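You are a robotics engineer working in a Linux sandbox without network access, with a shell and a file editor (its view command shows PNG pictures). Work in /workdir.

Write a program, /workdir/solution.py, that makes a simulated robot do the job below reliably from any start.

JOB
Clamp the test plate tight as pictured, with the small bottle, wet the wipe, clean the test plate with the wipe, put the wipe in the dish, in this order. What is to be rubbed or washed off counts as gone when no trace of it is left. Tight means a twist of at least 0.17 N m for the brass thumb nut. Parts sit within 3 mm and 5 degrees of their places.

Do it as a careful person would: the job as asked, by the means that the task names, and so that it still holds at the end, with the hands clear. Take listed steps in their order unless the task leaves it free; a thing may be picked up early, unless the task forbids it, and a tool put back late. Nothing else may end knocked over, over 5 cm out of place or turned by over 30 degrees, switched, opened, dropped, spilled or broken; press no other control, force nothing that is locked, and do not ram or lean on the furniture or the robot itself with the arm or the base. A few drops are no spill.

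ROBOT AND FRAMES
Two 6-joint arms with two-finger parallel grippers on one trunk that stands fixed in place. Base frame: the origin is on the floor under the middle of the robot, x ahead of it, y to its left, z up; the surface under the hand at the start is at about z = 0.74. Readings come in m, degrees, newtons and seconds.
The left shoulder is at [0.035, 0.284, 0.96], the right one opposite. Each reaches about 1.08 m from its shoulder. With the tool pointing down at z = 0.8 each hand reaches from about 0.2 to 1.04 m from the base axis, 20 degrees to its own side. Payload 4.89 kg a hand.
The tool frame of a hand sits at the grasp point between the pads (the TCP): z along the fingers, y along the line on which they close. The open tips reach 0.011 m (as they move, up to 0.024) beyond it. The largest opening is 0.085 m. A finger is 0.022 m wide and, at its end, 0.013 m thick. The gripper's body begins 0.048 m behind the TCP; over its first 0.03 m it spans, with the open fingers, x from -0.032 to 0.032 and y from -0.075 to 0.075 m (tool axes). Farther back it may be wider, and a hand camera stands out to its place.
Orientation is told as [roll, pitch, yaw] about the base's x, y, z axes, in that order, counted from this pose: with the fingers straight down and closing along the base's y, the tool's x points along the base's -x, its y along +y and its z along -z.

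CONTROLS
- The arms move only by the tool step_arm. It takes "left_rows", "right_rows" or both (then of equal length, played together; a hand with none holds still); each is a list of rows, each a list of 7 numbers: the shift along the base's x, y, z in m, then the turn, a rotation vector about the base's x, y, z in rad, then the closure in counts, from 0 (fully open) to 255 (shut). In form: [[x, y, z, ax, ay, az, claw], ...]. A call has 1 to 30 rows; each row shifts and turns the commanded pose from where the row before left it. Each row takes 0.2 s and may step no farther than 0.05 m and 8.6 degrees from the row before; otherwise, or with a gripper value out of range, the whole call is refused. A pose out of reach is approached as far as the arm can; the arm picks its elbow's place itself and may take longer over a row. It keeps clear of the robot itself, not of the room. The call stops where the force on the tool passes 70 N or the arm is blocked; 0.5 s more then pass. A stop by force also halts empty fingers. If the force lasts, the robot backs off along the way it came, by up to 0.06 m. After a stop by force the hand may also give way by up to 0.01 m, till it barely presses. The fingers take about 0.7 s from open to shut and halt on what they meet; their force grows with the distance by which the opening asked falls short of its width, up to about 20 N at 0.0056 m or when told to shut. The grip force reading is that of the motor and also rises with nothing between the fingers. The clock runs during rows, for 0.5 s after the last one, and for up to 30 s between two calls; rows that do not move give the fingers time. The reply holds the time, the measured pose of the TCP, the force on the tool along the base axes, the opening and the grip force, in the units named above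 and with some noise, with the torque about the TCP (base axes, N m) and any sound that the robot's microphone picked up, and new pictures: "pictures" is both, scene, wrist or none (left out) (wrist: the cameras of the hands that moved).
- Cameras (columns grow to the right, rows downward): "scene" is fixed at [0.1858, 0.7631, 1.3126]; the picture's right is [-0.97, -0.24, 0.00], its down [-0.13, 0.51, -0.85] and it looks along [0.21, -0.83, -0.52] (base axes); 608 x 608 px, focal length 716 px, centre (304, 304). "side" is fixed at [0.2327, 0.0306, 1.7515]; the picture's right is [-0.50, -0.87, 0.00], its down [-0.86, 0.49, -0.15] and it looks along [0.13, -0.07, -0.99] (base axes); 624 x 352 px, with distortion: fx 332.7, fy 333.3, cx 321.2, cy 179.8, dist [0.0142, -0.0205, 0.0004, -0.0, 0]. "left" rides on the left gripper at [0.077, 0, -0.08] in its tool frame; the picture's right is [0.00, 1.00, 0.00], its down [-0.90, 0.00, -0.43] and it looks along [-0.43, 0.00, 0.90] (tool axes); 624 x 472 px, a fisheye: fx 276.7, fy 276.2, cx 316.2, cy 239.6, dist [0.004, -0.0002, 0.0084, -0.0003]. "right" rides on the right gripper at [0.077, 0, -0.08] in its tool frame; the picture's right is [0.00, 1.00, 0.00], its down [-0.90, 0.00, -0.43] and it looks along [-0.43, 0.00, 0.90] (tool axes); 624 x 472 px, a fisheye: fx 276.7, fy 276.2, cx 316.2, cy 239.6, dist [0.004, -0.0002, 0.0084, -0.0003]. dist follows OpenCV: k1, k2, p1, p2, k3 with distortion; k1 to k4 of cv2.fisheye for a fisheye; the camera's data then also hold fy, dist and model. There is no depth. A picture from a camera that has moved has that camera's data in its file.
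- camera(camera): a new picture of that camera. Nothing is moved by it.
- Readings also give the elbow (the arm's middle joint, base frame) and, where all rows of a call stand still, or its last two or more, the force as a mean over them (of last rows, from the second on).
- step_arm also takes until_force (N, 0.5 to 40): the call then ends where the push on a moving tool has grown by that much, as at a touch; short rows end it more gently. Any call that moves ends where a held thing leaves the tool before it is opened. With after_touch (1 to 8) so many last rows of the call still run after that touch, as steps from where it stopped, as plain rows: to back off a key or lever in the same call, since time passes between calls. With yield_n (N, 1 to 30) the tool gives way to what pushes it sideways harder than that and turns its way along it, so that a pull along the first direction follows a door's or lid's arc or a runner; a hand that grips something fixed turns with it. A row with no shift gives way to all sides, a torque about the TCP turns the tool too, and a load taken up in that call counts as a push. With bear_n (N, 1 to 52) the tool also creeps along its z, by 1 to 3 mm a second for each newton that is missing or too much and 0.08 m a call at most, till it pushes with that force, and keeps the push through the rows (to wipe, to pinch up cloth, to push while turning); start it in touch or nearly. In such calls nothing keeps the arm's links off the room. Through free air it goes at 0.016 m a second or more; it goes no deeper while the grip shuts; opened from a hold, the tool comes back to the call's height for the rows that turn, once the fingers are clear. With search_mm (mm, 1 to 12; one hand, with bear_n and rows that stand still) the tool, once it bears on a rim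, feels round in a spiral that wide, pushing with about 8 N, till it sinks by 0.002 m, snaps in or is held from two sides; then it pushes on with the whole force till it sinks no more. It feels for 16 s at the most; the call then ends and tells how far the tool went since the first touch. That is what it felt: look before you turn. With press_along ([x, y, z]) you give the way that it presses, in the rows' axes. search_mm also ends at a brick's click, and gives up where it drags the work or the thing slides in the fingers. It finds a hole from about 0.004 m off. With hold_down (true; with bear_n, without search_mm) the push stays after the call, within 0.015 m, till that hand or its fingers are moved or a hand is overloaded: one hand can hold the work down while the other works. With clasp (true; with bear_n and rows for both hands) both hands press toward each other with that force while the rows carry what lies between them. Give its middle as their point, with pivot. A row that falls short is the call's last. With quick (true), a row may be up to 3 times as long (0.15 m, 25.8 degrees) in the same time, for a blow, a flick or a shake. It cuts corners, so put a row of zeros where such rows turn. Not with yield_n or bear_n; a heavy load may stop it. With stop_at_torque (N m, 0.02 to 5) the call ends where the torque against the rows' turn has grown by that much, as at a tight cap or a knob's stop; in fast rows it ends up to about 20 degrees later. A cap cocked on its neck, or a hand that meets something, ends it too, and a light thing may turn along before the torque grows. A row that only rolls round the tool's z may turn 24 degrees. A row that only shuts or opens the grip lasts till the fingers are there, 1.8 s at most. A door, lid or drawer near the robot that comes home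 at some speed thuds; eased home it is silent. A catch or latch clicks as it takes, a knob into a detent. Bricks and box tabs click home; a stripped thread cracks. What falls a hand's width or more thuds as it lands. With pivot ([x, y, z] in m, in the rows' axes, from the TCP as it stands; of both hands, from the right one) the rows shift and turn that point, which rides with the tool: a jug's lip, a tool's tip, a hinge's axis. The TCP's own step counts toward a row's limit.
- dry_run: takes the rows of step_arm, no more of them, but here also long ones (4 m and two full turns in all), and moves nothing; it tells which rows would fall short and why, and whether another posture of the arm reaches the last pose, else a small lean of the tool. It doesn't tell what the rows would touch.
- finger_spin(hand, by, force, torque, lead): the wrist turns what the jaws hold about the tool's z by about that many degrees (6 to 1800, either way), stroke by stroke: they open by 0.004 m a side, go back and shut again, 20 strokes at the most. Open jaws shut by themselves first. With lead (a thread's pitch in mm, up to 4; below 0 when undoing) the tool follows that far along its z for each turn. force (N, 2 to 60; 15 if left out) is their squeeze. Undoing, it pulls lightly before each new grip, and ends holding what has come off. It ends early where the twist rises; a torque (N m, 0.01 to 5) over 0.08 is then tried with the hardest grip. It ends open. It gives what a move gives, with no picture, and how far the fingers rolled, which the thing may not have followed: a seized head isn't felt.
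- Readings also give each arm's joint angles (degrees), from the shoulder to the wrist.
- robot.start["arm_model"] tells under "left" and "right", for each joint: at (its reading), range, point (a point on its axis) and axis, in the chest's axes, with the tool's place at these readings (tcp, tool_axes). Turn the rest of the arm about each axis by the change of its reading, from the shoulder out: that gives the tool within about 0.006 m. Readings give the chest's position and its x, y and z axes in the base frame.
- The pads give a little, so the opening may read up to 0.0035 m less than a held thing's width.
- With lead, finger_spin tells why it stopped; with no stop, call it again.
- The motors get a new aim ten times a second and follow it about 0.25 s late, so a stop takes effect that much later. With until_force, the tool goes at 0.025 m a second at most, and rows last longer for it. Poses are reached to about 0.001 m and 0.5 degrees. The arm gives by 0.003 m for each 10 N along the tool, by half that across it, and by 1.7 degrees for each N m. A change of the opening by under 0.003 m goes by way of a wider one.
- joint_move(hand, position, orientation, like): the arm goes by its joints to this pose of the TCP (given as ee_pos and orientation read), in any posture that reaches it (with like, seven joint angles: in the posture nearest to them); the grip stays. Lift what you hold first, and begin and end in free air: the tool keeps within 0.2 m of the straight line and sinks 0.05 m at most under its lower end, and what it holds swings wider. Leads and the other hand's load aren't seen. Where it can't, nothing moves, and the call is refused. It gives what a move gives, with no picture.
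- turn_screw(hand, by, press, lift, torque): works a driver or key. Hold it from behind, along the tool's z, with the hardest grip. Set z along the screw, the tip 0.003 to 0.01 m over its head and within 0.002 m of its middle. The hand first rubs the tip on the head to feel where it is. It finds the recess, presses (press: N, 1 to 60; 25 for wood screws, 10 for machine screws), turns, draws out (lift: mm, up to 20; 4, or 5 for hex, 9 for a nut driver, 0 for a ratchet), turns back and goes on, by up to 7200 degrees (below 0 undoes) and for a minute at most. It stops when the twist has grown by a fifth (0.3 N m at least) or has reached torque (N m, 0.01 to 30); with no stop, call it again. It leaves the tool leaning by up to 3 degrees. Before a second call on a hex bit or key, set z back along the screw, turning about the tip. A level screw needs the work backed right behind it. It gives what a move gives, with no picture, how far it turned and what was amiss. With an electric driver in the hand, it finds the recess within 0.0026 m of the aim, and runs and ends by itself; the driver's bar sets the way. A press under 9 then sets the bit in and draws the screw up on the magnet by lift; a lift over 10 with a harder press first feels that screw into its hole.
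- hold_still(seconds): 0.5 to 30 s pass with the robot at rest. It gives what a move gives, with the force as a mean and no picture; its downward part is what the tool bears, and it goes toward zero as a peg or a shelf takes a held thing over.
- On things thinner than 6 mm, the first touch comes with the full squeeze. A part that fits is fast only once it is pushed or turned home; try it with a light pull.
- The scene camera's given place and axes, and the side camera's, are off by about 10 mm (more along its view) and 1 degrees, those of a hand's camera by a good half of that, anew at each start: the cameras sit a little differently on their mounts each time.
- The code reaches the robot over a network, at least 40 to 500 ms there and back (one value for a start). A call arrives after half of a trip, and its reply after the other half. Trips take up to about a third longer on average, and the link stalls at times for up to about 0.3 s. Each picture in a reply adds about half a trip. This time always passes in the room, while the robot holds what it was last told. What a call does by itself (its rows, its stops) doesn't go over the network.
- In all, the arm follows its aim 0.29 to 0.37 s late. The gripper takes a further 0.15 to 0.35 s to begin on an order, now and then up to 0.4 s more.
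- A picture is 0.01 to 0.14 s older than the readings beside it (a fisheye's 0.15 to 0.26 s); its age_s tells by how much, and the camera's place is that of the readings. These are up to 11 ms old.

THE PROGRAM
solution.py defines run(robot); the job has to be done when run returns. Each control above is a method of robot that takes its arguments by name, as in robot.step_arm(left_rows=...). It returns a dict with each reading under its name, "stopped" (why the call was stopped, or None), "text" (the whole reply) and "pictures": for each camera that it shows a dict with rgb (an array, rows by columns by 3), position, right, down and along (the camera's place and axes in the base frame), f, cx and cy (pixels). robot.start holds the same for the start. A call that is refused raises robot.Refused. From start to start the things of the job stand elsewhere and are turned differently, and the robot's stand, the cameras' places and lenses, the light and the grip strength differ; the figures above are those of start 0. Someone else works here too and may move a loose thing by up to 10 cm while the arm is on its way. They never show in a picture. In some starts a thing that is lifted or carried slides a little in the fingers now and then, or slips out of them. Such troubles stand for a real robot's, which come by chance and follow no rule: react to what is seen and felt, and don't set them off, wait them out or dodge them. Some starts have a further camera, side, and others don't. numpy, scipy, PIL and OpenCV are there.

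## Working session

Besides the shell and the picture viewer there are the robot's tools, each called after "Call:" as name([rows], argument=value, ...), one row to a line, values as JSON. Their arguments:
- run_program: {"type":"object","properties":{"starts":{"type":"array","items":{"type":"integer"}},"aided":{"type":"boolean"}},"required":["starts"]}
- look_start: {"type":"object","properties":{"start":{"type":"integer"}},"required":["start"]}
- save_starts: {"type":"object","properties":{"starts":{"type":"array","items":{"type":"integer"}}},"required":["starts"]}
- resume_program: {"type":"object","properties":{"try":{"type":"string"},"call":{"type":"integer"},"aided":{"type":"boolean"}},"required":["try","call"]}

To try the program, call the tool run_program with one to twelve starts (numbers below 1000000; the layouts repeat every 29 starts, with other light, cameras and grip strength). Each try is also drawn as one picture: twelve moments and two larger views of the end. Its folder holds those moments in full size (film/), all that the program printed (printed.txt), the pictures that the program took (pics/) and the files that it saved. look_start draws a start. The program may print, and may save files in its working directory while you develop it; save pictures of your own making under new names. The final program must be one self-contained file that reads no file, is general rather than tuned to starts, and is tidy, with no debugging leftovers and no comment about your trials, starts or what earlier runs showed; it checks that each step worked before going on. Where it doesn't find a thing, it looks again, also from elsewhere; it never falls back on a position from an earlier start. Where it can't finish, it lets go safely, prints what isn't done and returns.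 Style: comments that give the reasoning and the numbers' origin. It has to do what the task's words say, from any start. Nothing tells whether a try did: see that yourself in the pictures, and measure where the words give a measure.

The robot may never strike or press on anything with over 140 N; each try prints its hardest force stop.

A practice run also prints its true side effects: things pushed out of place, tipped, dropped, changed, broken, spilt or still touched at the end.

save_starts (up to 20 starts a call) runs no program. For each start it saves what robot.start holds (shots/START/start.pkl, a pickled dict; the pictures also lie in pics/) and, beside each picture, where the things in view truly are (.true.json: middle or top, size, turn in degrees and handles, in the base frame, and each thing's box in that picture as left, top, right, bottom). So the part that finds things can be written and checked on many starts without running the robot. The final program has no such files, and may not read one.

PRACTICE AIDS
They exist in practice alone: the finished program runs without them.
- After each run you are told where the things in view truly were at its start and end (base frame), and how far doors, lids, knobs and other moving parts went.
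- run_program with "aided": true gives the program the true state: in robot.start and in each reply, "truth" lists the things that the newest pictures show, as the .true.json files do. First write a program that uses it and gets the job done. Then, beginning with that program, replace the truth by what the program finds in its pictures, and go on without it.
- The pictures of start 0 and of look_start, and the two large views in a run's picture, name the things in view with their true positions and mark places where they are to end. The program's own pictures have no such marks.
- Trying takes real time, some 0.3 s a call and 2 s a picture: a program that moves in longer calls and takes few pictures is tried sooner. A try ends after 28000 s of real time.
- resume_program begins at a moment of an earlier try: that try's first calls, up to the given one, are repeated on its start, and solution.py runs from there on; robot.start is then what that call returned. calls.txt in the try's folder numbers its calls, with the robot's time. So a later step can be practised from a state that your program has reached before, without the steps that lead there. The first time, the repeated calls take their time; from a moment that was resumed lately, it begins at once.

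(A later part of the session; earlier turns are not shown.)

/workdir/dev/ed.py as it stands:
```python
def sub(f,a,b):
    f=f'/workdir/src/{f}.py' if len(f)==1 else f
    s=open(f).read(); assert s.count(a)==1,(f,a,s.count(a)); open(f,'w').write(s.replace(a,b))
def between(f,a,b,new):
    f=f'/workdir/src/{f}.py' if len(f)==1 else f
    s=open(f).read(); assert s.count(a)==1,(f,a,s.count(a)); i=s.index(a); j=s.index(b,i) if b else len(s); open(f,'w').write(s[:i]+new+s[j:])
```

```bash
cd /workdir; cat src/e.py
```

```text
# ---------------------------------------------------------------- looking and getting about

HIGH = 0.97  # a TCP height at which the fingertips pass 30 mm over the bottle, the tallest loose thing


class Room:
    """What is known of the work place, and how a hand looks at it and moves through it.

    One hand works at a time; the other waits at the side.
    """

    def __init__(self, robot):
        self.robot, self.hands = robot, [Hand(robot, "right"), Hand(robot, "left")]
        self.hand = self.hands[0]
        self.base, self.plate, self.head_bar, self.tail_bar = make_base(), make_plate(), make_head_bar(), make_tail_bar()
        self.bottle, self.wipe, self.dish, self.nuts = make_bottle(), make_wipe(), make_dish(), [make_nut(), make_nut()]
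        # What stands out best comes first, as each find hides its place from the later searches.
        self.things = [self.bottle, self.tail_bar, self.plate, self.dish, self.wipe, self.head_bar, *self.nuts]
        self.whim, self.dice = 0.0, np.random.default_rng(0)

    def on_base(self, *pose):
        return self.base.frame @ frame(*pose)

    # ----- obstacles

    def furniture(self, *wanted):
        """The leaflet's leaning stand (wherever along the bench it is), the wall and the scrap tray.

        The stand's foot is 0.27 m or more behind the base's middle, and behind any thing that is wanted.
        """
        foot = max([0.27] + [local(self.base.frame, place(thing.frame, thing.balls[:, :3]))[:, 0].max() + 0.02
                             for thing in wanted if thing and thing.frame is not None])
        return [(self.on_base(foot, 0.06, 0, 0, 36) @ frame(0.02, 0, 0.165), (0.02, 0.34, 0.165), 0),
                (self.on_base(0.63, 0, 0), (0.1, 2, 2), 0), (self.on_base(0.05, 0.505, 0), (0.15, 0.07, 0.035), 0)]

    def blocks(self, *left_out):
        things = [thing for thing in [self.base, *self.things] if thing not in left_out]
        return [block for thing in things for block in thing.blocks()] + self.furniture(*left_out)

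    def tall_blocks(self, *left_out):
        """What the links of an arm could meet."""
        table = (self.on_base(0, 0, -0.02), (2, 2, 0.02), 0)
        return [table] + self.furniture() + ([] if self.bottle in left_out else self.bottle.blocks())

    def blockers(self, thing, level=0.0):
        """What may hide a thing that rests at this level above the table."""
        out = self.base.blocks()[:1] if level < BASE_TOP / 2 else []
        if self.hand.load not in (None, thing):
            out += self.hand.load.blocks(self.hand.frame @ self.hand.hold)
        for other in self.things:
            if other is not thing and other is not self.hand.load and other.frame is not None:
                if other is not self.plate and other.frame[2, 3] + other.size[2] > TABLE + level + 0.002:
                    out += [(other.frame @ frame(z=0.011), other.size / 2, 0)] if other is self.dish else other.blocks()
        return out

    # ----- ways

    def route(self, hand, start, goal, joints, balls, floor, left_out=()):
        """A way up, across and down, at the lowest clear height from floor on, and the joints at its end.

        Failing that, a higher way may take the forearm over the bottle, and a lower one reaches farther out.
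        """
        blocks, short = self.blocks(*left_out), wrap(goal[3] - start[3])
        for lowest, via, turn in itertools.product(dict.fromkeys((floor, HIGH + 0.1, 0)), (False, True),
                                                   (short, short - np.copysign(360, short))):
            end = np.r_[goal[:3], start[3] + turn, goal[4]]
            middle = [np.r_[self.on_base(0.03)[:3, 3], (start[3:] + end[3:]) / 2]] if via else []
            # The way slants to an end that lies higher.
            for z in np.arange(max(min(start[2], end[2]), lowest), 1.2, 0.01):
                across = [at_height(pose, max(z, pose[2])) for pose in (start, *middle, end)]
                if gap(swept(across, balls), blocks) > 0.015:
                    arrived = hand.arm.follow([start, *across, end], joints, self.tall_blocks(*left_out))
                    if arrived is not None:
                        return [*across, end], arrived
                    break
        return None, None

    def travel(self, goal, claw=None, **options):
        """Take the working hand to a pose.  Loads stay low, so that a slip does little harm."""
        hand = self.hand
        floor = 0 if hand.load or np.hypot(*(goal - hand.pose)[:2]) < 0.03 else HIGH
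        widens = claw is not None and claw < hand.claw
        balls = np.r_[hand.balls(), hand.balls(0.085)] if widens else hand.balls()
        way, _ = self.route(hand, hand.pose, goal, hand.joints, balls, floor, [hand.load])
        if way is None:
            raise Trouble(f"the {hand.side} hand has no clear way")
        if widens and hand.pose[2] < way[0][2]:
            hand.move(way[0])  # the fingers spread only where there is room for it
        hand.move(*way, claw=claw, **options)

    def use(self, hand):
        """Let this hand work, after the other has gone to its side."""
        if hand is not self.hand:
            self.park()
            self.hand = hand
            # The two arms' readings differ by some tenths of a mm, so each has its own base.
            self.base.frame = self.base.frame if hand.base is None else hand.base

    def park(self):
        aside = np.array([0.38, 0.55 * self.hand.sign, 1.15, 0, 0])
        if apart(self.hand.frame, frame(*aside)) > 0.01:
            self.travel(aside, claw=0)

    def choose(self, options, left_out=()):
        """The cheapest option that its arm can do, or None; that hand then is the working one.

        An option is a cost, a hand, legs and a note for the caller.  A leg is a list of poses
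        that the hand goes through; from leg to leg it travels.  After a failure the costs
        are blurred, so that the next attempt goes another way.
        """
        options = sorted(options, key=lambda option: option[0] + self.whim * self.dice.random()
                         + 0.25 * (option[1] is not self.hand))
        links, known, refusals = self.tall_blocks(*left_out), {}, 0

        def key(hand, leg):
            return hand.side, np.round(leg, 3).tobytes()

        def in_reach(hand, leg):
            if key(hand, leg) not in known:
                joints = hand.arm.posture(leg[0], links)
                known[key(hand, leg)] = joints is not None and hand.arm.follow(leg, joints, links) is not None
            return known[key(hand, leg)]

        def accepted(hand, legs):
            way = self.whole_way(hand, legs, left_out)
            if way:
                self.use(hand)
            return bool(way) and hand.reaches(way)

        for _, hand, legs, note in options:
            if refusals < 40 and all(in_reach(hand, leg) for leg in legs):
                if accepted(hand, legs):
                    return legs, note
                # Options share legs, so it pays to find out which ones are to blame.
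                known.update({key(hand, leg): len(legs) > 1 and accepted(hand, [leg]) for leg in legs})
                print("DBG refused", hand.side, [(leg[0].round(2).tolist(), known[key(hand, leg)]) for leg in legs])
                refusals += 1
        return None, None

    def whole_way(self, hand, legs, left_out):
        way, joints = [hand.pose], hand.joints
        for leg in legs:
            more, joints = self.route(hand, way[-1], leg[0], joints, gripper_balls(0.04), HIGH, left_out)
            if more is None:
                return None
            leg = [pose + more[-1] - leg[0] for pose in leg]
            way, joints = way + more + leg[1:], hand.arm.follow(leg, joints, self.tall_blocks(*left_out))
            if joints is None:
                return None
        return way[1:]

    def room_at(self, leg, balls, blocks):
        """The clearance along a leg and on the way straight down to it."""
        return gap(swept([raised(leg[0], 0.18), *leg], balls), blocks)

    # ----- looking

    def look(self, *poses, **options):
        """A picture from the working hand, after it has gone through these poses."""
        self.hand.move(*poses or [self.hand.pose], look=True, **options)
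        return self.last_view()

    def last_view(self):
        view = self.hand.view()
        view.balance(self.base.frame)
        return view

    def look_down(self, F, height, hands=None):
        """A picture of a spot from the given height over it, with the hand turned as little as may be."""
        options, blocks = [], self.blocks()
        for hand, yaw, more in itertools.product(hands or self.hands, range(-180, 180, 30), (0, 0.05, 0.1, 0.15)):
            # The camera sits 0.077 m behind the TCP and the fingers hide what lies ahead of it.
            pose = pose_of(frame(*F[:3, 3], yaw) @ frame(0.03, 0, height + more))
            if self.room_at([pose], gripper_balls(0.085), blocks) > 0.015:
                options.append((abs(wrap(yaw - hand.pose[3])) / 720 + 4 * more, hand, [[pose]], None))
        legs, _ = self.choose(options)
        if legs is None:
            raise Trouble("no place to look from")
        self.travel(legs[0][0], claw=0, look=True)
        return self.last_view()

    def find_base(self):
        """Find the base in pictures from high up, before the table's colour is known."""
        views = []
        for x, y in ((0.42, 0.22), (0.58, 0.2), (0.4, 0.32)):
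            for hand in self.hands:
                hand.move(at_height(hand.pose, 1.1), np.array([x, y * hand.sign, 1.1, 0, 0]), claw=0, look=True)
                views.append(hand.view())
                views[-1].table_colour = np.percentile(views[-1].rgb.mean(2)[views[-1].free_pixels() > 0], 85)
            for score, F in likely_places(self.base, views, (frame(z=TABLE), (0.15, 0.95), (-0.45, 0.45)), [], 0.008):
                # The floor beside the table is dark too, but it has no such edges.
                fits = [fit(self.base.edges, F, [view], [0.03, 0.03, 0.02, 0, 0, 0.1], 0.02) for view in views]
                F, quality = max(fits, key=lambda result: result[1])
                if score > 0.3 and quality > 0.6:
                    # The studs are on the side away from the robot.
                    self.base.frame = frame(*F[:2, 3], TABLE, wrap(yaw_of(F), 180))
                    for view in views:
                        view.balance(self.base.frame)
                    return views
        raise Trouble("the base is not to be seen")

    def survey(self, hand):
        """Pictures of the whole work place; the first ones of a hand also calibrate its camera."""
        self.use(hand)
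        views, s = [], hand.sign
        for x, y, z, yaw in ((0.05, 0.22, 0.26, 0), (0.16, 0.15, 0.29, 0), (0.03, -0.04, 0.24, -80),
                             (0.05, 0, 0.24, 0), (0.03, 0.04, 0.24, 80)):
            blur = self.whim * self.dice.uniform(-0.05, 0.05, 2)
            pose = pose_of(self.on_base(x + blur[0], y * s + blur[1], z, yaw * s))
            if self.choose([(0, hand, [[pose]], None)])[0]:
                self.travel(pose, claw=0, look=True)
                views.append(self.last_view())
        if hand.base is None:
            self.calibrate(views, 0.025)
        return views

    def calibrate(self, views, reach):
        """Fit the camera's mount, given to about 6 mm and 0.6 degrees, together with the base's place."""
        # The camera's given place is off against the tool's reading by a constant 1 mm or so.
        # Turning the hand tells that from its lever; the ridge term holds both where it hasn't turned.
        A = np.concatenate([np.c_[view.hand_frame[:2, :2], np.eye(2)] for view in views])
        b = np.concatenate([(view.given - view.hand_frame @ frame(-0.077))[:2, 3] for view in views])
        self.hand.bias = np.linalg.solve(A.T @ A + 0.003 * np.eye(4), A.T @ b)[2:]
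        spread = [0.05, 0.05, 0, 0, 0, 0.2] + [0.01] * 3 + [0.02] * 3
        F, before = self.base.frame, self.hand.mount
        for window in (reach, 0.002):
            F, quality = fit(self.base.edges, F, views, spread, window, self.blockers(self.base, BASE_TOP))
        print(f"DBG calibrate {self.hand.side} q={quality:.2f} base {pose_of(F).round(4)} bias {(self.hand.bias * 1e3).round(2)}")
        if quality < 0.7:
            self.hand.mount = before
            raise Trouble("the base's edges don't fit the pictures")
        self.hand.base = self.base.frame = F

    def find(self, thing, views, near=None, least=0.0):
        """Search the views for a thing, on the table and on the base, everywhere or near a frame.

        Its frame becomes None unless a find has more merit than least; a clear one has 0.6 to 0.95.
        """
        results = []
        for level in (0, BASE_TOP):
            limits = np.array([(-0.18, 0.38), (-0.42, 0.5)] if level == 0 else [(-0.2, 0.2), (-0.24, 0.24)])
            if near is not None:
                middle, reach = local(self.base.frame, near[:3, 3])[:2, None], 0.12 + thing.size[0] / 2
                limits = np.clip(limits, middle - reach, middle + reach)
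            if np.diff(limits).min() > 0.03 and (level == 0 or max(results)[0] < 0.6):
                # A plate that is wedged under the base sinks out of sight up to 0.1 m from it.
                beside_base = (lambda x, y: (abs(x) < 0.2) & (abs(y) < 0.235)) if thing is self.plate else None
                merit, F = search(thing, views, (self.on_base(0, 0, level), *limits), self.blockers(thing, level),
                                  doubtful=None if level else beside_base)
                twins = [nut.frame for nut in self.nuts if thing in self.nuts and nut is not thing]
                if F is not None and all(other is None or apart(F, other) > 0.015 for other in twins):
                    # What lies on the base has its middle over it.
                    if level == 0 or np.all(abs(local(self.base.frame, F[:3, 3])) < self.base.size / 2 + 0.01):
                        results.append((merit, level, F))
            results.append((least, -1 - level, None))
        merit, _, thing.frame = max(results, key=lambda result: result[0])
        print(f"DBG find {thing.name} merit {merit:.2f}", None if thing.frame is None else pose_of(thing.frame).round(4))

    def find_leaning(self, thing, near):
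        """Search near a frame for a long part that may have dropped and lean on something; that takes three views."""
        views = [self.look_down(near @ frame(yaw=turn) @ frame(0.06), 0.2) for turn in (0, 120, 240)]
        DBG_views(thing, near, views, self)
        self.find(thing, views, near)
        blockers, results = self.bottle.blocks(), [(0.6, thing.frame)]
        for level in (0, 0.008, PLATE_TOP, 0.026, 0.034):
            area = near @ frame(z=level), (-0.2, 0.2), (-0.2, 0.2)
            for _, F in [(0, area[0]), *likely_places(thing, views, area, blockers, 0.004)[:2]]:
                for some, reach in ((views[:1], 0.008), (views, 0.008), (views, 0.003)):
                    F, quality = fit(thing.edges, F, some, [0.01, 0.01, 0.005, 0.1, 0.1, 0.1], reach, blockers)
                results.append((quality, F))
        quality, thing.frame = max(results, key=lambda result: result[0])
        print(f"DBG leaning {thing.name} q={quality:.2f}", None if thing.frame is None else (pose_of(thing.frame).round(4), np.degrees(np.arccos(thing.frame[2, 2])).round(1)))

    def locate(self, *things):
        """Make sure that the places of these things are known, with new surveys if need be."""
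        views = []
        for thing in self.things:
            if thing.frame is None and thing.hint is not None:
                near, thing.hint = thing.hint, None
                if thing in (self.plate, self.head_bar, self.tail_bar):
                    self.find_leaning(thing, near)
                else:
                    self.find(thing, [self.look_down(near, 0.26)], near)
        for hand in sorted(self.hands, key=lambda hand: hand is not self.hand):
            if any(thing.frame is None for thing in things):
                views += self.survey(hand)
                for thing in self.things:
                    if thing.frame is None:
                        self.find(thing, views)
        for thing in things:
            if thing.frame is None:
                raise Trouble(f"the {thing.name} is not to be seen")

    def check(self, thing, view, leeway=0.008, least=0.55):
        """Measure a thing again in a close picture; it is a trouble if it isn't where it was."""
        before = thing.frame
        F, quality = thing.settle(before, [view], self.blockers(thing, before[2, 3] - TABLE))
        print(f"DBG check {thing.name} q={quality:.2f} moved {(local(before, F[:3, 3]) * 1e3).round(1)} {wrap(yaw_of(F) - yaw_of(before)):.2f}")
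        # A thing that has gone fits by 0.2 at most.  But the plate's print offers many false edges,
        # and of the dish's shiny rim half may not show.
        if quality > {self.plate: 0.75, self.dish: 0.3}.get(thing, 0.5):
            thing.frame = F
        else:
            self.find(thing, [view], before, least)
        if thing.frame is None:
            thing.lose(before)
        if thing.frame is None or apart(thing.frame, before) > leeway:
            raise Trouble(f"the {thing.name} is not where it was")
        if thing is not self.bottle:
            # Keep calling the same end x, so that a planned grip stays the same.
            turn = wrap(yaw_of(thing.frame) - yaw_of(before))
            thing.frame = thing.frame @ frame(yaw=(wrap(turn, thing.period) if thing.period else 0) - turn)
            if abs(wrap(yaw_of(thing.frame) - yaw_of(before))) > 6:
                raise Trouble(f"the {thing.name} has been turned")

    def look_at(self, thing, height, hands=None):
        """Measure a thing from above, where it is best seen; gives the picture."""
        self.locate(thing)
        view = self.look_down(thing.frame, height, hands)
        self.check(thing, view, 0.05)
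        return view

    def get_acquainted(self):
        """Find the base, calibrate both cameras and find all loose things."""
        views = self.find_base()
        self.hand = self.hands[1]
        for hand in self.hands:
            own = self.survey(hand)
            if self.bottle.frame is None:
                self.find(self.bottle, own + [view for view in views if view.hand is hand])
            if self.bottle.frame is not None:
                # Views from close by pin down the camera's shift, which far ones mix up with its turn.
                for y, yaw in ((0.03, 70), (0.03, -70), (0, 0)):
                    pose = pose_of(self.on_base(0, y, 0.1, yaw * hand.sign))
                    if self.room_at([pose], gripper_balls(0.085), self.blocks()) > 0.04:
                        if self.choose([(0, hand, [[pose]], None)])[0]:
                            self.travel(pose, look=True)
                            own.append(self.last_view())
                self.calibrate(own, 0.002)
            views += own
        for thing in self.things:
            thing.frame = None
        for thing in self.things:
            self.find(thing, views)
```

```bash
cd /workdir; cat src/f.py
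```

```text
# ---------------------------------------------------------------- picking up and fitting parts

def grip_pose(thing, grip):
    """The hand's pose for a grip.  It doesn't roll with a thing that leans, but its fingertips are in their place."""
    pose, tips = pose_of(thing.frame @ grip), [0, 0, -0.02]
    pose[:3] += place(thing.frame @ grip, tips) - place(frame(*pose), tips)
    return pose


def leaning(grip, pitch):
    """A grip from above, turned about the closing line with the fingertips' lower corner at the same height."""
    turn = np.radians(pitch)
    return frame(z=0.011 * abs(np.sin(turn)) - tip_depth(0) * (1 - np.cos(turn))) @ grip @ frame(pitch=pitch)


def cramped(room):
    """The cost of little clearance: 1 where things touch, 0 from 10 mm on."""
    return 1 - ramp(room, 0, 0.01)


class Handling(Room):
    """Picking things up, measuring them in the hand and setting them down."""

    def __init__(self, robot):
        super().__init__(robot)
        self.strength = 0.0  # the hardest grip, as read on the parts

    def plan(self, thing, grips, endings):
        """Choose a hand, a grip and an ending for a thing; the bottle is moved if it is in the way.

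        A grip is a cost, the hand's frame in the thing's frame and the width there; endings(grip)
        gives a cost, a leg and a note for each way to finish.  Gives the grip, the opening, the
        leg and the note.
        """
        self.locate(thing, self.bottle)
        for left_out in ([thing], [thing, self.bottle], [thing]):
            around, tall, options, rooms = self.blocks(*left_out), self.tall_blocks(*left_out)[1:], [], {}
            bottle = [] if self.bottle in left_out else self.bottle.blocks()
            for (cost, grip, width), slack in itertools.product(grips, (0.012, 0.006)):
                opening = min(width + slack, 0.085)
                pick, balls = grip_pose(thing, grip), gripper_balls(opening)
                room = self.room_at([pick], balls, around)
                # Fingers may brush a low thing, but the bottle tips and its lid swings at a touch.
                fits = room > -0.002 and self.room_at([pick], balls, bottle) > 0.004 + 0.01 * self.whim
                for more, leg, note in endings(grip) if fits else []:
                    key = np.round(leg, 3).tobytes()
                    if key not in rooms:
                        rooms[key] = self.room_at(leg, balls, tall)
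                    if rooms[key] > 0.003:
                        total = cost + more + 2 * cramped(room) + cramped(rooms[key] / 2) + 0.4 * (slack < 0.01)
                        options += [(total + hand.arm.strain(pick) + hand.arm.strain(leg[0]), hand,
                                     [[raised(pick, 0.12), pick], leg], (grip, opening, leg, note))
                                    for hand in self.hands]
            legs, choice = self.choose(options, left_out)
            if legs and self.bottle in left_out:
                self.shift_bottle(np.concatenate([swept(leg, gripper_balls(choice[1])) for leg in legs]))
            elif legs:
                print(f"DBG plan {thing.name} {self.hand.side} pick {legs[0][1].round(3)} put {legs[1][0].round(3)} open {choice[1]:.3f}")
                return choice
            elif self.bottle in left_out:
                break
        raise Trouble(f"no way to take the {thing.name}")

    def approach(self, thing, grip, opening):
        """Come down to 35 mm over a grip, and look twice on the way: someone may have moved the thing."""
        self.travel(raised(grip_pose(thing, grip), 0.12), claw=claw_for(opening), look=True)
        self.check(thing, self.last_view())
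        self.check(thing, self.look(raised(grip_pose(thing, grip), 0.035)))

    def pick(self, thing, grip, opening):
        hand = self.hand
        self.approach(thing, grip, opening)
        hand.move(raised(grip_pose(thing, grip), 0.026))
        if hand.lower(0.026, force=4, pace=0.003):
            raise Trouble(f"the fingers met something beside the {thing.name}")
        hand.close([255])
        self.strength = max(self.strength, hand.grip)
        thing.frame = frame(*grip_pose(thing, grip)) @ inv(grip)  # the pads have squared it up
        hand.take(thing)
        hand.lift(0.022, pace=0.01, look=True)
        self.measure_hold()

    def measure_hold(self):
        """Fit the held thing in the last picture.  Between flat pads it can slide and swing, but hardly turn."""
        hand, view = self.hand, self.last_view()
        thing, F = hand.load, hand.frame @ hand.hold
        # One picture can't tell how far off a small round thing is, so its height is taken as known.
        spread = [0.01, 0.002, 0.004, 0.01, 0.1, 0.02] if thing.period else [0.003, 0.003]
        for reach in (0.003, 0.008, 0.016):
            fitted, quality = fit(thing.edges, F, [view], spread, reach)
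            if quality > 0.5:
                hand.hold = inv(hand.frame) @ fitted
                print(f"DBG hold {thing.name} q={quality:.2f} reach {reach} {(hand.hold[:3, 3] * 1e3).round(1)} {pose_of(hand.hold)[3:].round(2)} roll {np.degrees(hand.hold[2, 1]):.2f} op {hand.opening} f {hand.grip}")
                return
        print(f"DBG hold {thing.name} q={quality:.2f} FAILED")
        raise Trouble(f"the {thing.name} is not in the fingers as it should be")

    def pose_for(self, F, anchor=(0, 0, 0)):
        """The hand's pose that brings what it holds to the frame F, exactly so at the anchor point."""
        pose = pose_of(F @ inv(self.hand.hold))
        pose[:3] += place(F, anchor) - place(frame(*pose) @ self.hand.hold, anchor)
        return pose

    def line_up(self, pose):
        """Go to a pose and see that it is met within 0.6 mm and 0.15 degrees, which is 0.3 mm at a bar's end."""
        hand = self.hand
        for _ in range(8):
            hand.move(pose + [0, 0, 0.006, 2, 0], pose)
            miss = hand.frame[:2, 3] - pose[:2]
            print(f"DBG line up {(miss * 1e3).round(1)} {wrap(yaw_of(hand.frame) - pose[3]):.2f}")
            if np.hypot(*miss) > 0.0006:
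                # That is more than chance: most of it will be the same at the next landing.
                hand.aim[:2, 3] += 0.6 * (hand.frame - hand.aim)[:2, 3]
            elif not hand.load.period or abs(wrap(yaw_of(hand.frame) - pose[3])) < 0.15:
                break

    def thread(self, target, anchor, entry, depth, enough):
        """Lower the held part over its studs, whose tops are entry m above the target frame.

        It is on once it has sunk enough (m) below their tops; it goes depth (m) below them at most.
        The holes have about 0.5 mm of play, so a miss is followed by tries in a widening spiral.
        """
        hand, thing = self.hand, self.hand.load
        self.travel(self.pose_for(target @ frame(z=entry + 0.006), anchor), pace=0.025, look=True)
        for attempt in range(16):
            self.measure_hold()
            radius, angle = 0.00025 * np.sqrt(attempt) * bool(thing.period), 2.4 * attempt
            aside = frame(radius * np.cos(angle), radius * np.sin(angle), entry + 0.004)
            self.line_up(self.pose_for(target @ aside, anchor))
            touched = hand.lower(0.004 + depth)
            sunk = target[2, 3] + entry - place(hand.frame @ hand.hold, anchor)[2]
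            if 0.002 < sunk < enough:
                # It has entered and only rubs on the studs.
                print(f"DBG push on from {sunk * 1e3:.1f}")
                hand.lower(depth - sunk, force=6)
                sunk = target[2, 3] + entry - place(hand.frame @ hand.hold, anchor)[2]
            print(f"DBG thread {thing.name} try {attempt} touched {touched} sunk {sunk * 1e3:.1f} at {(local(target, place(hand.frame @ hand.hold, anchor)) * 1e3).round(2)} yaw {wrap(yaw_of(hand.frame @ hand.hold) - yaw_of(target)):.2f} F {hand.reply[hand.side + '_ft_force']}")
            if sunk > enough:
                return
            if not thing.period:
                # An early touch tells what a picture can't: the nut has slid down in the fingers.
                hand.hold[2, 3] += sunk
            hand.lift(0.006 + max(sunk, 0), look=True)
        raise Trouble(f"the {thing.name} doesn't go on")

    def let_go(self, F, opening=None):
        """Open the fingers and draw them back; F is where the thing should now be."""
        hand, thing = self.hand, self.hand.load
        thing.frame = F
        hand.open(opening)
        hand.move(hand.backed(0.08 if thing is self.bottle else 0.04), pace=0.012)

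    def set_down(self, F):
        """Set the held thing down by touch, as it may have slid in the fingers."""
        self.travel(raised(self.pose_for(F), 0.015))
        self.hand.lower(0.04, force=2, pace=0.002)
        self.let_go(F)

    def recover(self):
        """After a trouble: put back what is held, and get the hand up and clear."""
        hand, thing = self.hand, self.hand.load
        hand.forget_aim()
        if thing:
            self.set_down(thing.frame)
            thing.lose(thing.frame)
        elif hand.pose[2] < TABLE + 0.15:
            if hand.release is not None:
                hand.open()
            if hand.arm.follow([hand.pose, hand.backed(0.08)], hand.joints, []) is not None:
                with contextlib.suppress(Trouble):
                    hand.move(hand.backed(0.08), pace=0.02)
        hand.release = None

    def press(self, F, force):
        """Press on a spot with the shut fingertips; gives the height at which it holds, counted from F."""
        poses = [pose_of(F @ frame(z=tip_depth(0), yaw=yaw)) for yaw in range(0, 360, 90)]
        rooms = [self.room_at([pose], gripper_balls(0.02), self.tall_blocks()[1:]) for pose in poses]
        legs, _ = self.choose([(abs(wrap(pose[3] - hand.pose[3])) / 720 + cramped(room / 2), hand, [[pose]], None)
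                               for pose, room in zip(poses, rooms) for hand in self.hands if room > 0.003])
        if legs is None:
            raise Trouble("no room to press")
        hand = self.hand
        self.travel(raised(legs[0][0], 0.02), claw=255)
        hand.lower(0.03, force=2)
        hand.lower(0.02, force=force)
        hand.lift(0.001)
        height = hand.frame[2, 3] - tip_depth(0) - F[2, 3]
        print(f"DBG press height {height * 1e3:.1f} F {hand.reply[hand.side + '_ft_force']}")
        hand.lift(0.04)
        return height
```

```bash
cd /workdir; cat src/g.py
```

```text
# ---------------------------------------------------------------- the bottle

NOZZLE = 0.153
# Round the body from the side, the fingers 30 degrees below level.  The hand can then turn the
# bottle over by pitching alone, and the camera under it passes 33 mm over the table.
SIDE_GRIP = frame(z=0.085, pitch=-60) @ frame(z=0.005)


class Pouring(Handling):
    """Moving the bottle, and wetting the wipe with it.  It is always set down turned as it was."""

    def __init__(self, robot):
        super().__init__(robot)
        self.shifted, self.dry, self.squirts = np.zeros(3), None, 0

    def bottle_spots(self, keep_clear, farthest=1.0):
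        """Costs and frames of free spots on the table, those nearest to the bottle's own place first."""
        home = self.bottle.frame.copy()
        home[:3, 3] -= self.shifted
        around, spots = self.blocks(self.bottle), []
        for radius in (0, 0.015, 0.03, 0.06, 0.09, 0.12, 0.16, 0.2, 0.3):
            for turn in np.arange(0, 2 * np.pi, 0.02 / radius if radius else 7):
                F = frame(radius * np.cos(turn), radius * np.sin(turn)) @ home
                x, y, _ = local(self.base.frame, F[:3, 3])
                room = gap(carried(F, self.bottle.balls), around)
                # Its foot stays on the table, whose edges run 0.11 m before the base's middle and 0.29 m to its right.
                if radius <= farthest and (radius == 0 or x > -0.08 and y > -0.26 and room > 0.006):
                    if room > -0.003 and gap(keep_clear, self.bottle.blocks(F)) > 0.012:
                        spots.append((3 * radius + 0.5 * (radius > 0.035) + 0.3 * cramped(room / 2), F))
        return sorted(spots, key=lambda spot: spot[0])[:25]

    def pours(self):
        """Costs and legs that turn the bottle over by 140 degrees, its nozzle staying over the wipe."""
        balls = np.r_[gripper_balls(0.05), carried(inv(SIDE_GRIP), self.bottle.balls[:-1])]
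        around, out = self.blocks(self.bottle) + self.tall_blocks()[:1], []
        for yaw in range(-180, 180, 15):
            # The jet leaves aslant and lands 24 mm farther on.  The first pose stands back to see the wipe.
            over, leg = frame(*self.wipe.frame[:2, 3], TABLE, yaw) @ frame(-0.024), []
            for tilt, lowest in ((0, 0.225), (30, 0.19), (60, 0.15), (90, 0.1), (115, 0.06), (140, 0.038)):
                pose = pose_of(over @ frame(0 if tilt else -0.02, 0, lowest, 0, tilt) @ frame(z=-NOZZLE) @ SIDE_GRIP)
                more = [z for z in (0, 0.01, 0.02, 0.04) if gap(swept([raised(pose, z)], balls), around) > 0.015]
                leg += [raised(pose, z) for z in more[:1]]
            if len(leg) == 6 and gap(swept(leg, balls), around) > 0.008:
                out.append((30 * more[0], leg))
        return out

    def squeeze(self, force):
        """Tighten the grip on the bottle to this force.  The pads meet it at 110 counts; the motor heeds steps of 2."""
        hand = self.hand
        while hand.grip < force and hand.claw < 134:
            hand.play([np.zeros(6)] * 3, [hand.claw + 2] * 3)
            print("DBG squeeze", hand.claw, hand.grip, self.strength)

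    def grasp_bottle(self, half):
        """Close on the bottle with 9 N or more, lest it swing; if asked, with just half the strength.

        The grip rises in tenths of the strength up to six tenths, then in fifths.  Five tenths
        thus leave one small step for the squirt.  At times they are skipped; then it starts anew.
        """
        hand, force = self.hand, max(9, 0.45 * self.strength)
        hand.close([90, 110])
        self.squeeze(force)
        skipped = hand.claw
        for less in (1, 2, 3, 1, 2, 3):
            if not half or hand.grip < max(0.55 * self.strength, 13):
                break
            hand.set_claw(110)
            hand.play(np.zeros((3, 6)), [skipped - less] * 3)
            print("DBG squeeze", hand.claw, hand.grip, self.strength)
            self.squeeze(force)

    def take_bottle(self, spots, pours=((0, None),)):
        """Choose a hand, a side, a way to pour and a spot, and pick up the bottle; gives the last two."""
        bottle, options = self.bottle, []
        around, fingers = self.blocks(bottle), gripper_balls(0.085)
        for side in range(-180, 180, 15):
            grip = frame(yaw=side) @ SIDE_GRIP

            def reach_in(cost, F):
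                leg = [pose_of(F @ grip @ frame(z=back)) for back in (0.08, 0)]
                room = self.room_at(leg, fingers, around + bottle.blocks(F))
                return [(cost + cramped(room), leg, F)] if room > 0.001 else []

            # The open lid must not hang down into the wipe: it takes up to 20 mm more if it points ahead.
            # Pointing back, it comes close to the hand.
            lid, lid_back = np.clip(np.cos(np.radians([side, side + 180])), 0, 1)
            for cost, take, _ in reach_in(0.3 * lid_back, bottle.frame):
                puts = sorted((put for spot in spots for put in reach_in(*spot)), key=lambda put: put[0])[:4]
                for (more, put, F), (most, pour), hand in itertools.product(puts, pours, self.hands):
                    pour = pour and [raised(pose, 0.02 * lid) for pose in pour]
                    legs = [take] + ([pour + pour[-2::-1]] if pour else []) + [put[::-1]]
                    strain = sum(hand.arm.strain(leg[0]) for leg in legs) / 2
                    total = cost + more + most + strain + (0.6 * lid if pour else 0)
                    options.append((total, hand, legs, (pour, F)))
        legs, choice = self.choose(options, [bottle])
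        if legs is None:
            raise Trouble("no way to take the bottle")
        print(f"DBG plan bottle {self.hand.side}", *[leg[0].round(3) for leg in legs])
        hand, (before, grip) = self.hand, legs[0]
        self.travel(before, claw=0, look=True)
        self.see_cap()
        hand.move(grip, pace=0.015)
        self.grasp_bottle(half=choice[0] is not None)
        print(f"DBG grasp {hand.claw} {hand.opening} {hand.grip}")
        if abs(hand.opening - 0.049) > 0.004 or hand.grip < 6:
            bottle.lose(bottle.frame)
            raise Trouble("the bottle is not between the fingers")
        hand.take(bottle)
        hand.lift(0.02, pace=0.008)
        return choice

    def see_cap(self):
        """From the side, the cap shows if the bottle stands upright where it should."""
        view = self.last_view()
        s, h = np.meshgrid(np.arange(-0.027, 0.028, 0.002), np.arange(0.135, 0.144, 0.002))
        facing = frame(*self.bottle.frame[:3, 3], self.hand.pose[3])
        navy = navy_tone(view.colours(place(facing, np.stack([0 * s, s, h], -1)))[0])
        # The lid may show on one side of it.
        inside, beside = navy[abs(s) < 0.011].mean(), min(navy[s > 0.021].mean(), navy[s < -0.021].mean())
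        print(f"DBG cap {inside:.2f} {beside:.2f}")
        if inside < 0.6 or beside > 0.55:
            self.bottle.lose(self.bottle.frame)
            raise Trouble("the bottle is not where it should be")

    def put_bottle(self, F):
        """Set the bottle down, and keep count of how far this program has moved it in all."""
        self.shifted += F[:3, 3] - self.bottle.frame[:3, 3]
        self.bottle.frame = F
        self.set_down(F)
        self.look_at(self.bottle, 0.26)
        self.shifted += self.bottle.frame[:3, 3] - F[:3, 3]

    def shift_bottle(self, needed):
        """Move the bottle out of the balls that a hand needs, and at once out of the way of the nuts."""
        self.look_at(self.bottle, 0.26)
        spin = carried(self.base.frame, np.array([(STUD_X, y, 0.13, 0.1) for y in (-STUD_Y, STUD_Y)]))
        spots = self.bottle_spots(np.r_[needed, spin]) + [(cost + 0.7, F) for cost, F in self.bottle_spots(needed)]
        self.put_bottle(self.take_bottle(spots)[1])

    def return_bottle(self):
        if np.linalg.norm(self.shifted) > 0.035:
            self.look_at(self.bottle, 0.26)
            self.put_bottle(self.take_bottle(self.bottle_spots(np.zeros((1, 4)), 0.035))[1])

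    def wipe_colours(self, view):
        """The colours of those spots on the flat wipe that a picture shows."""
        u, v = np.mgrid[-0.03:0.031:0.004, -0.03:0.031:0.004]
        hand, spots = self.hand, place(self.wipe.frame, np.stack([u, v, 0 * u + 0.004], -1))
        rgb, seen = view.colours(spots)
        if hand.load:
            body = frame(*(hand.frame @ hand.hold)[:3, 3], hand.pose[3]) @ frame(z=0.06), (0.025, 0.023, 0.06), 0
            seen &= ~hidden(spots.reshape(-1, 3), view.camera[:3, 3], [body]).reshape(seen.shape)
        if seen.mean() < 0.2:
            raise Trouble("the wipe is out of sight")
        return rgb[seen]

    def squirt(self):
        """Turn the bottle over above the wipe and squeeze it one step harder.

        It gives 1.25 ml for each newton more, so 2.5 to 5 ml, and the wipe holds 5.
        """
        self.look_at(self.bottle, 0.26)
        self.look_at(self.wipe, 0.22)
        over_wipe = carried(self.wipe.frame, np.array([(0, 0, 0.1, 0.065)]))
        spots = self.bottle_spots(over_wipe, 0.035) + self.bottle_spots(over_wipe)
        pour, spot = self.take_bottle(spots, self.pours())
        hand = self.hand
        self.travel(pour[0], look=True, pace=0.025)
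        # From here the wipe is often overexposed, which takes away a third of its tone.
        print("DBG cover", grey_tone(self.wipe_colours(self.last_view())).mean(), len(self.wipe_colours(self.last_view())))
        if np.mean(grey_tone(self.wipe_colours(self.last_view())) > 0.3) < 0.85:
            raise Trouble("the wipe is not under the bottle")
        hand.move(*pour[1:], pace=0.025)
        self.squeeze(max(hand.grip + 0.03 * self.strength, 0.55 * self.strength))
        self.squirts += 1
        hand.move(*pour[-2::-1], pace=0.025)
        self.put_bottle(spot)

    def wipe_shade(self, hands=None):
        """How bright the darker part of the wipe is, compared with the table."""
        shades = self.wipe_colours(self.look_at(self.wipe, 0.22, hands)).mean(1)
        print("DBG shades from above", self.hand.side, np.percentile(shades, [10, 25, 50, 75, 90]).round(2))
        return np.percentile(shades, 25)

    def wet_wipe(self):
        """Wet the wipe, and see with the same camera that it has turned darker; soaked, it is so by 30 %."""
        self.dry = self.dry or (self.wipe_shade(), self.hand)
        while not self.squirts or self.wipe_shade([self.dry[1]]) > 0.95 * self.dry[0]:
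            if self.squirts == 3:
                raise Trouble("the wipe stays dry")
            self.squirt()
```

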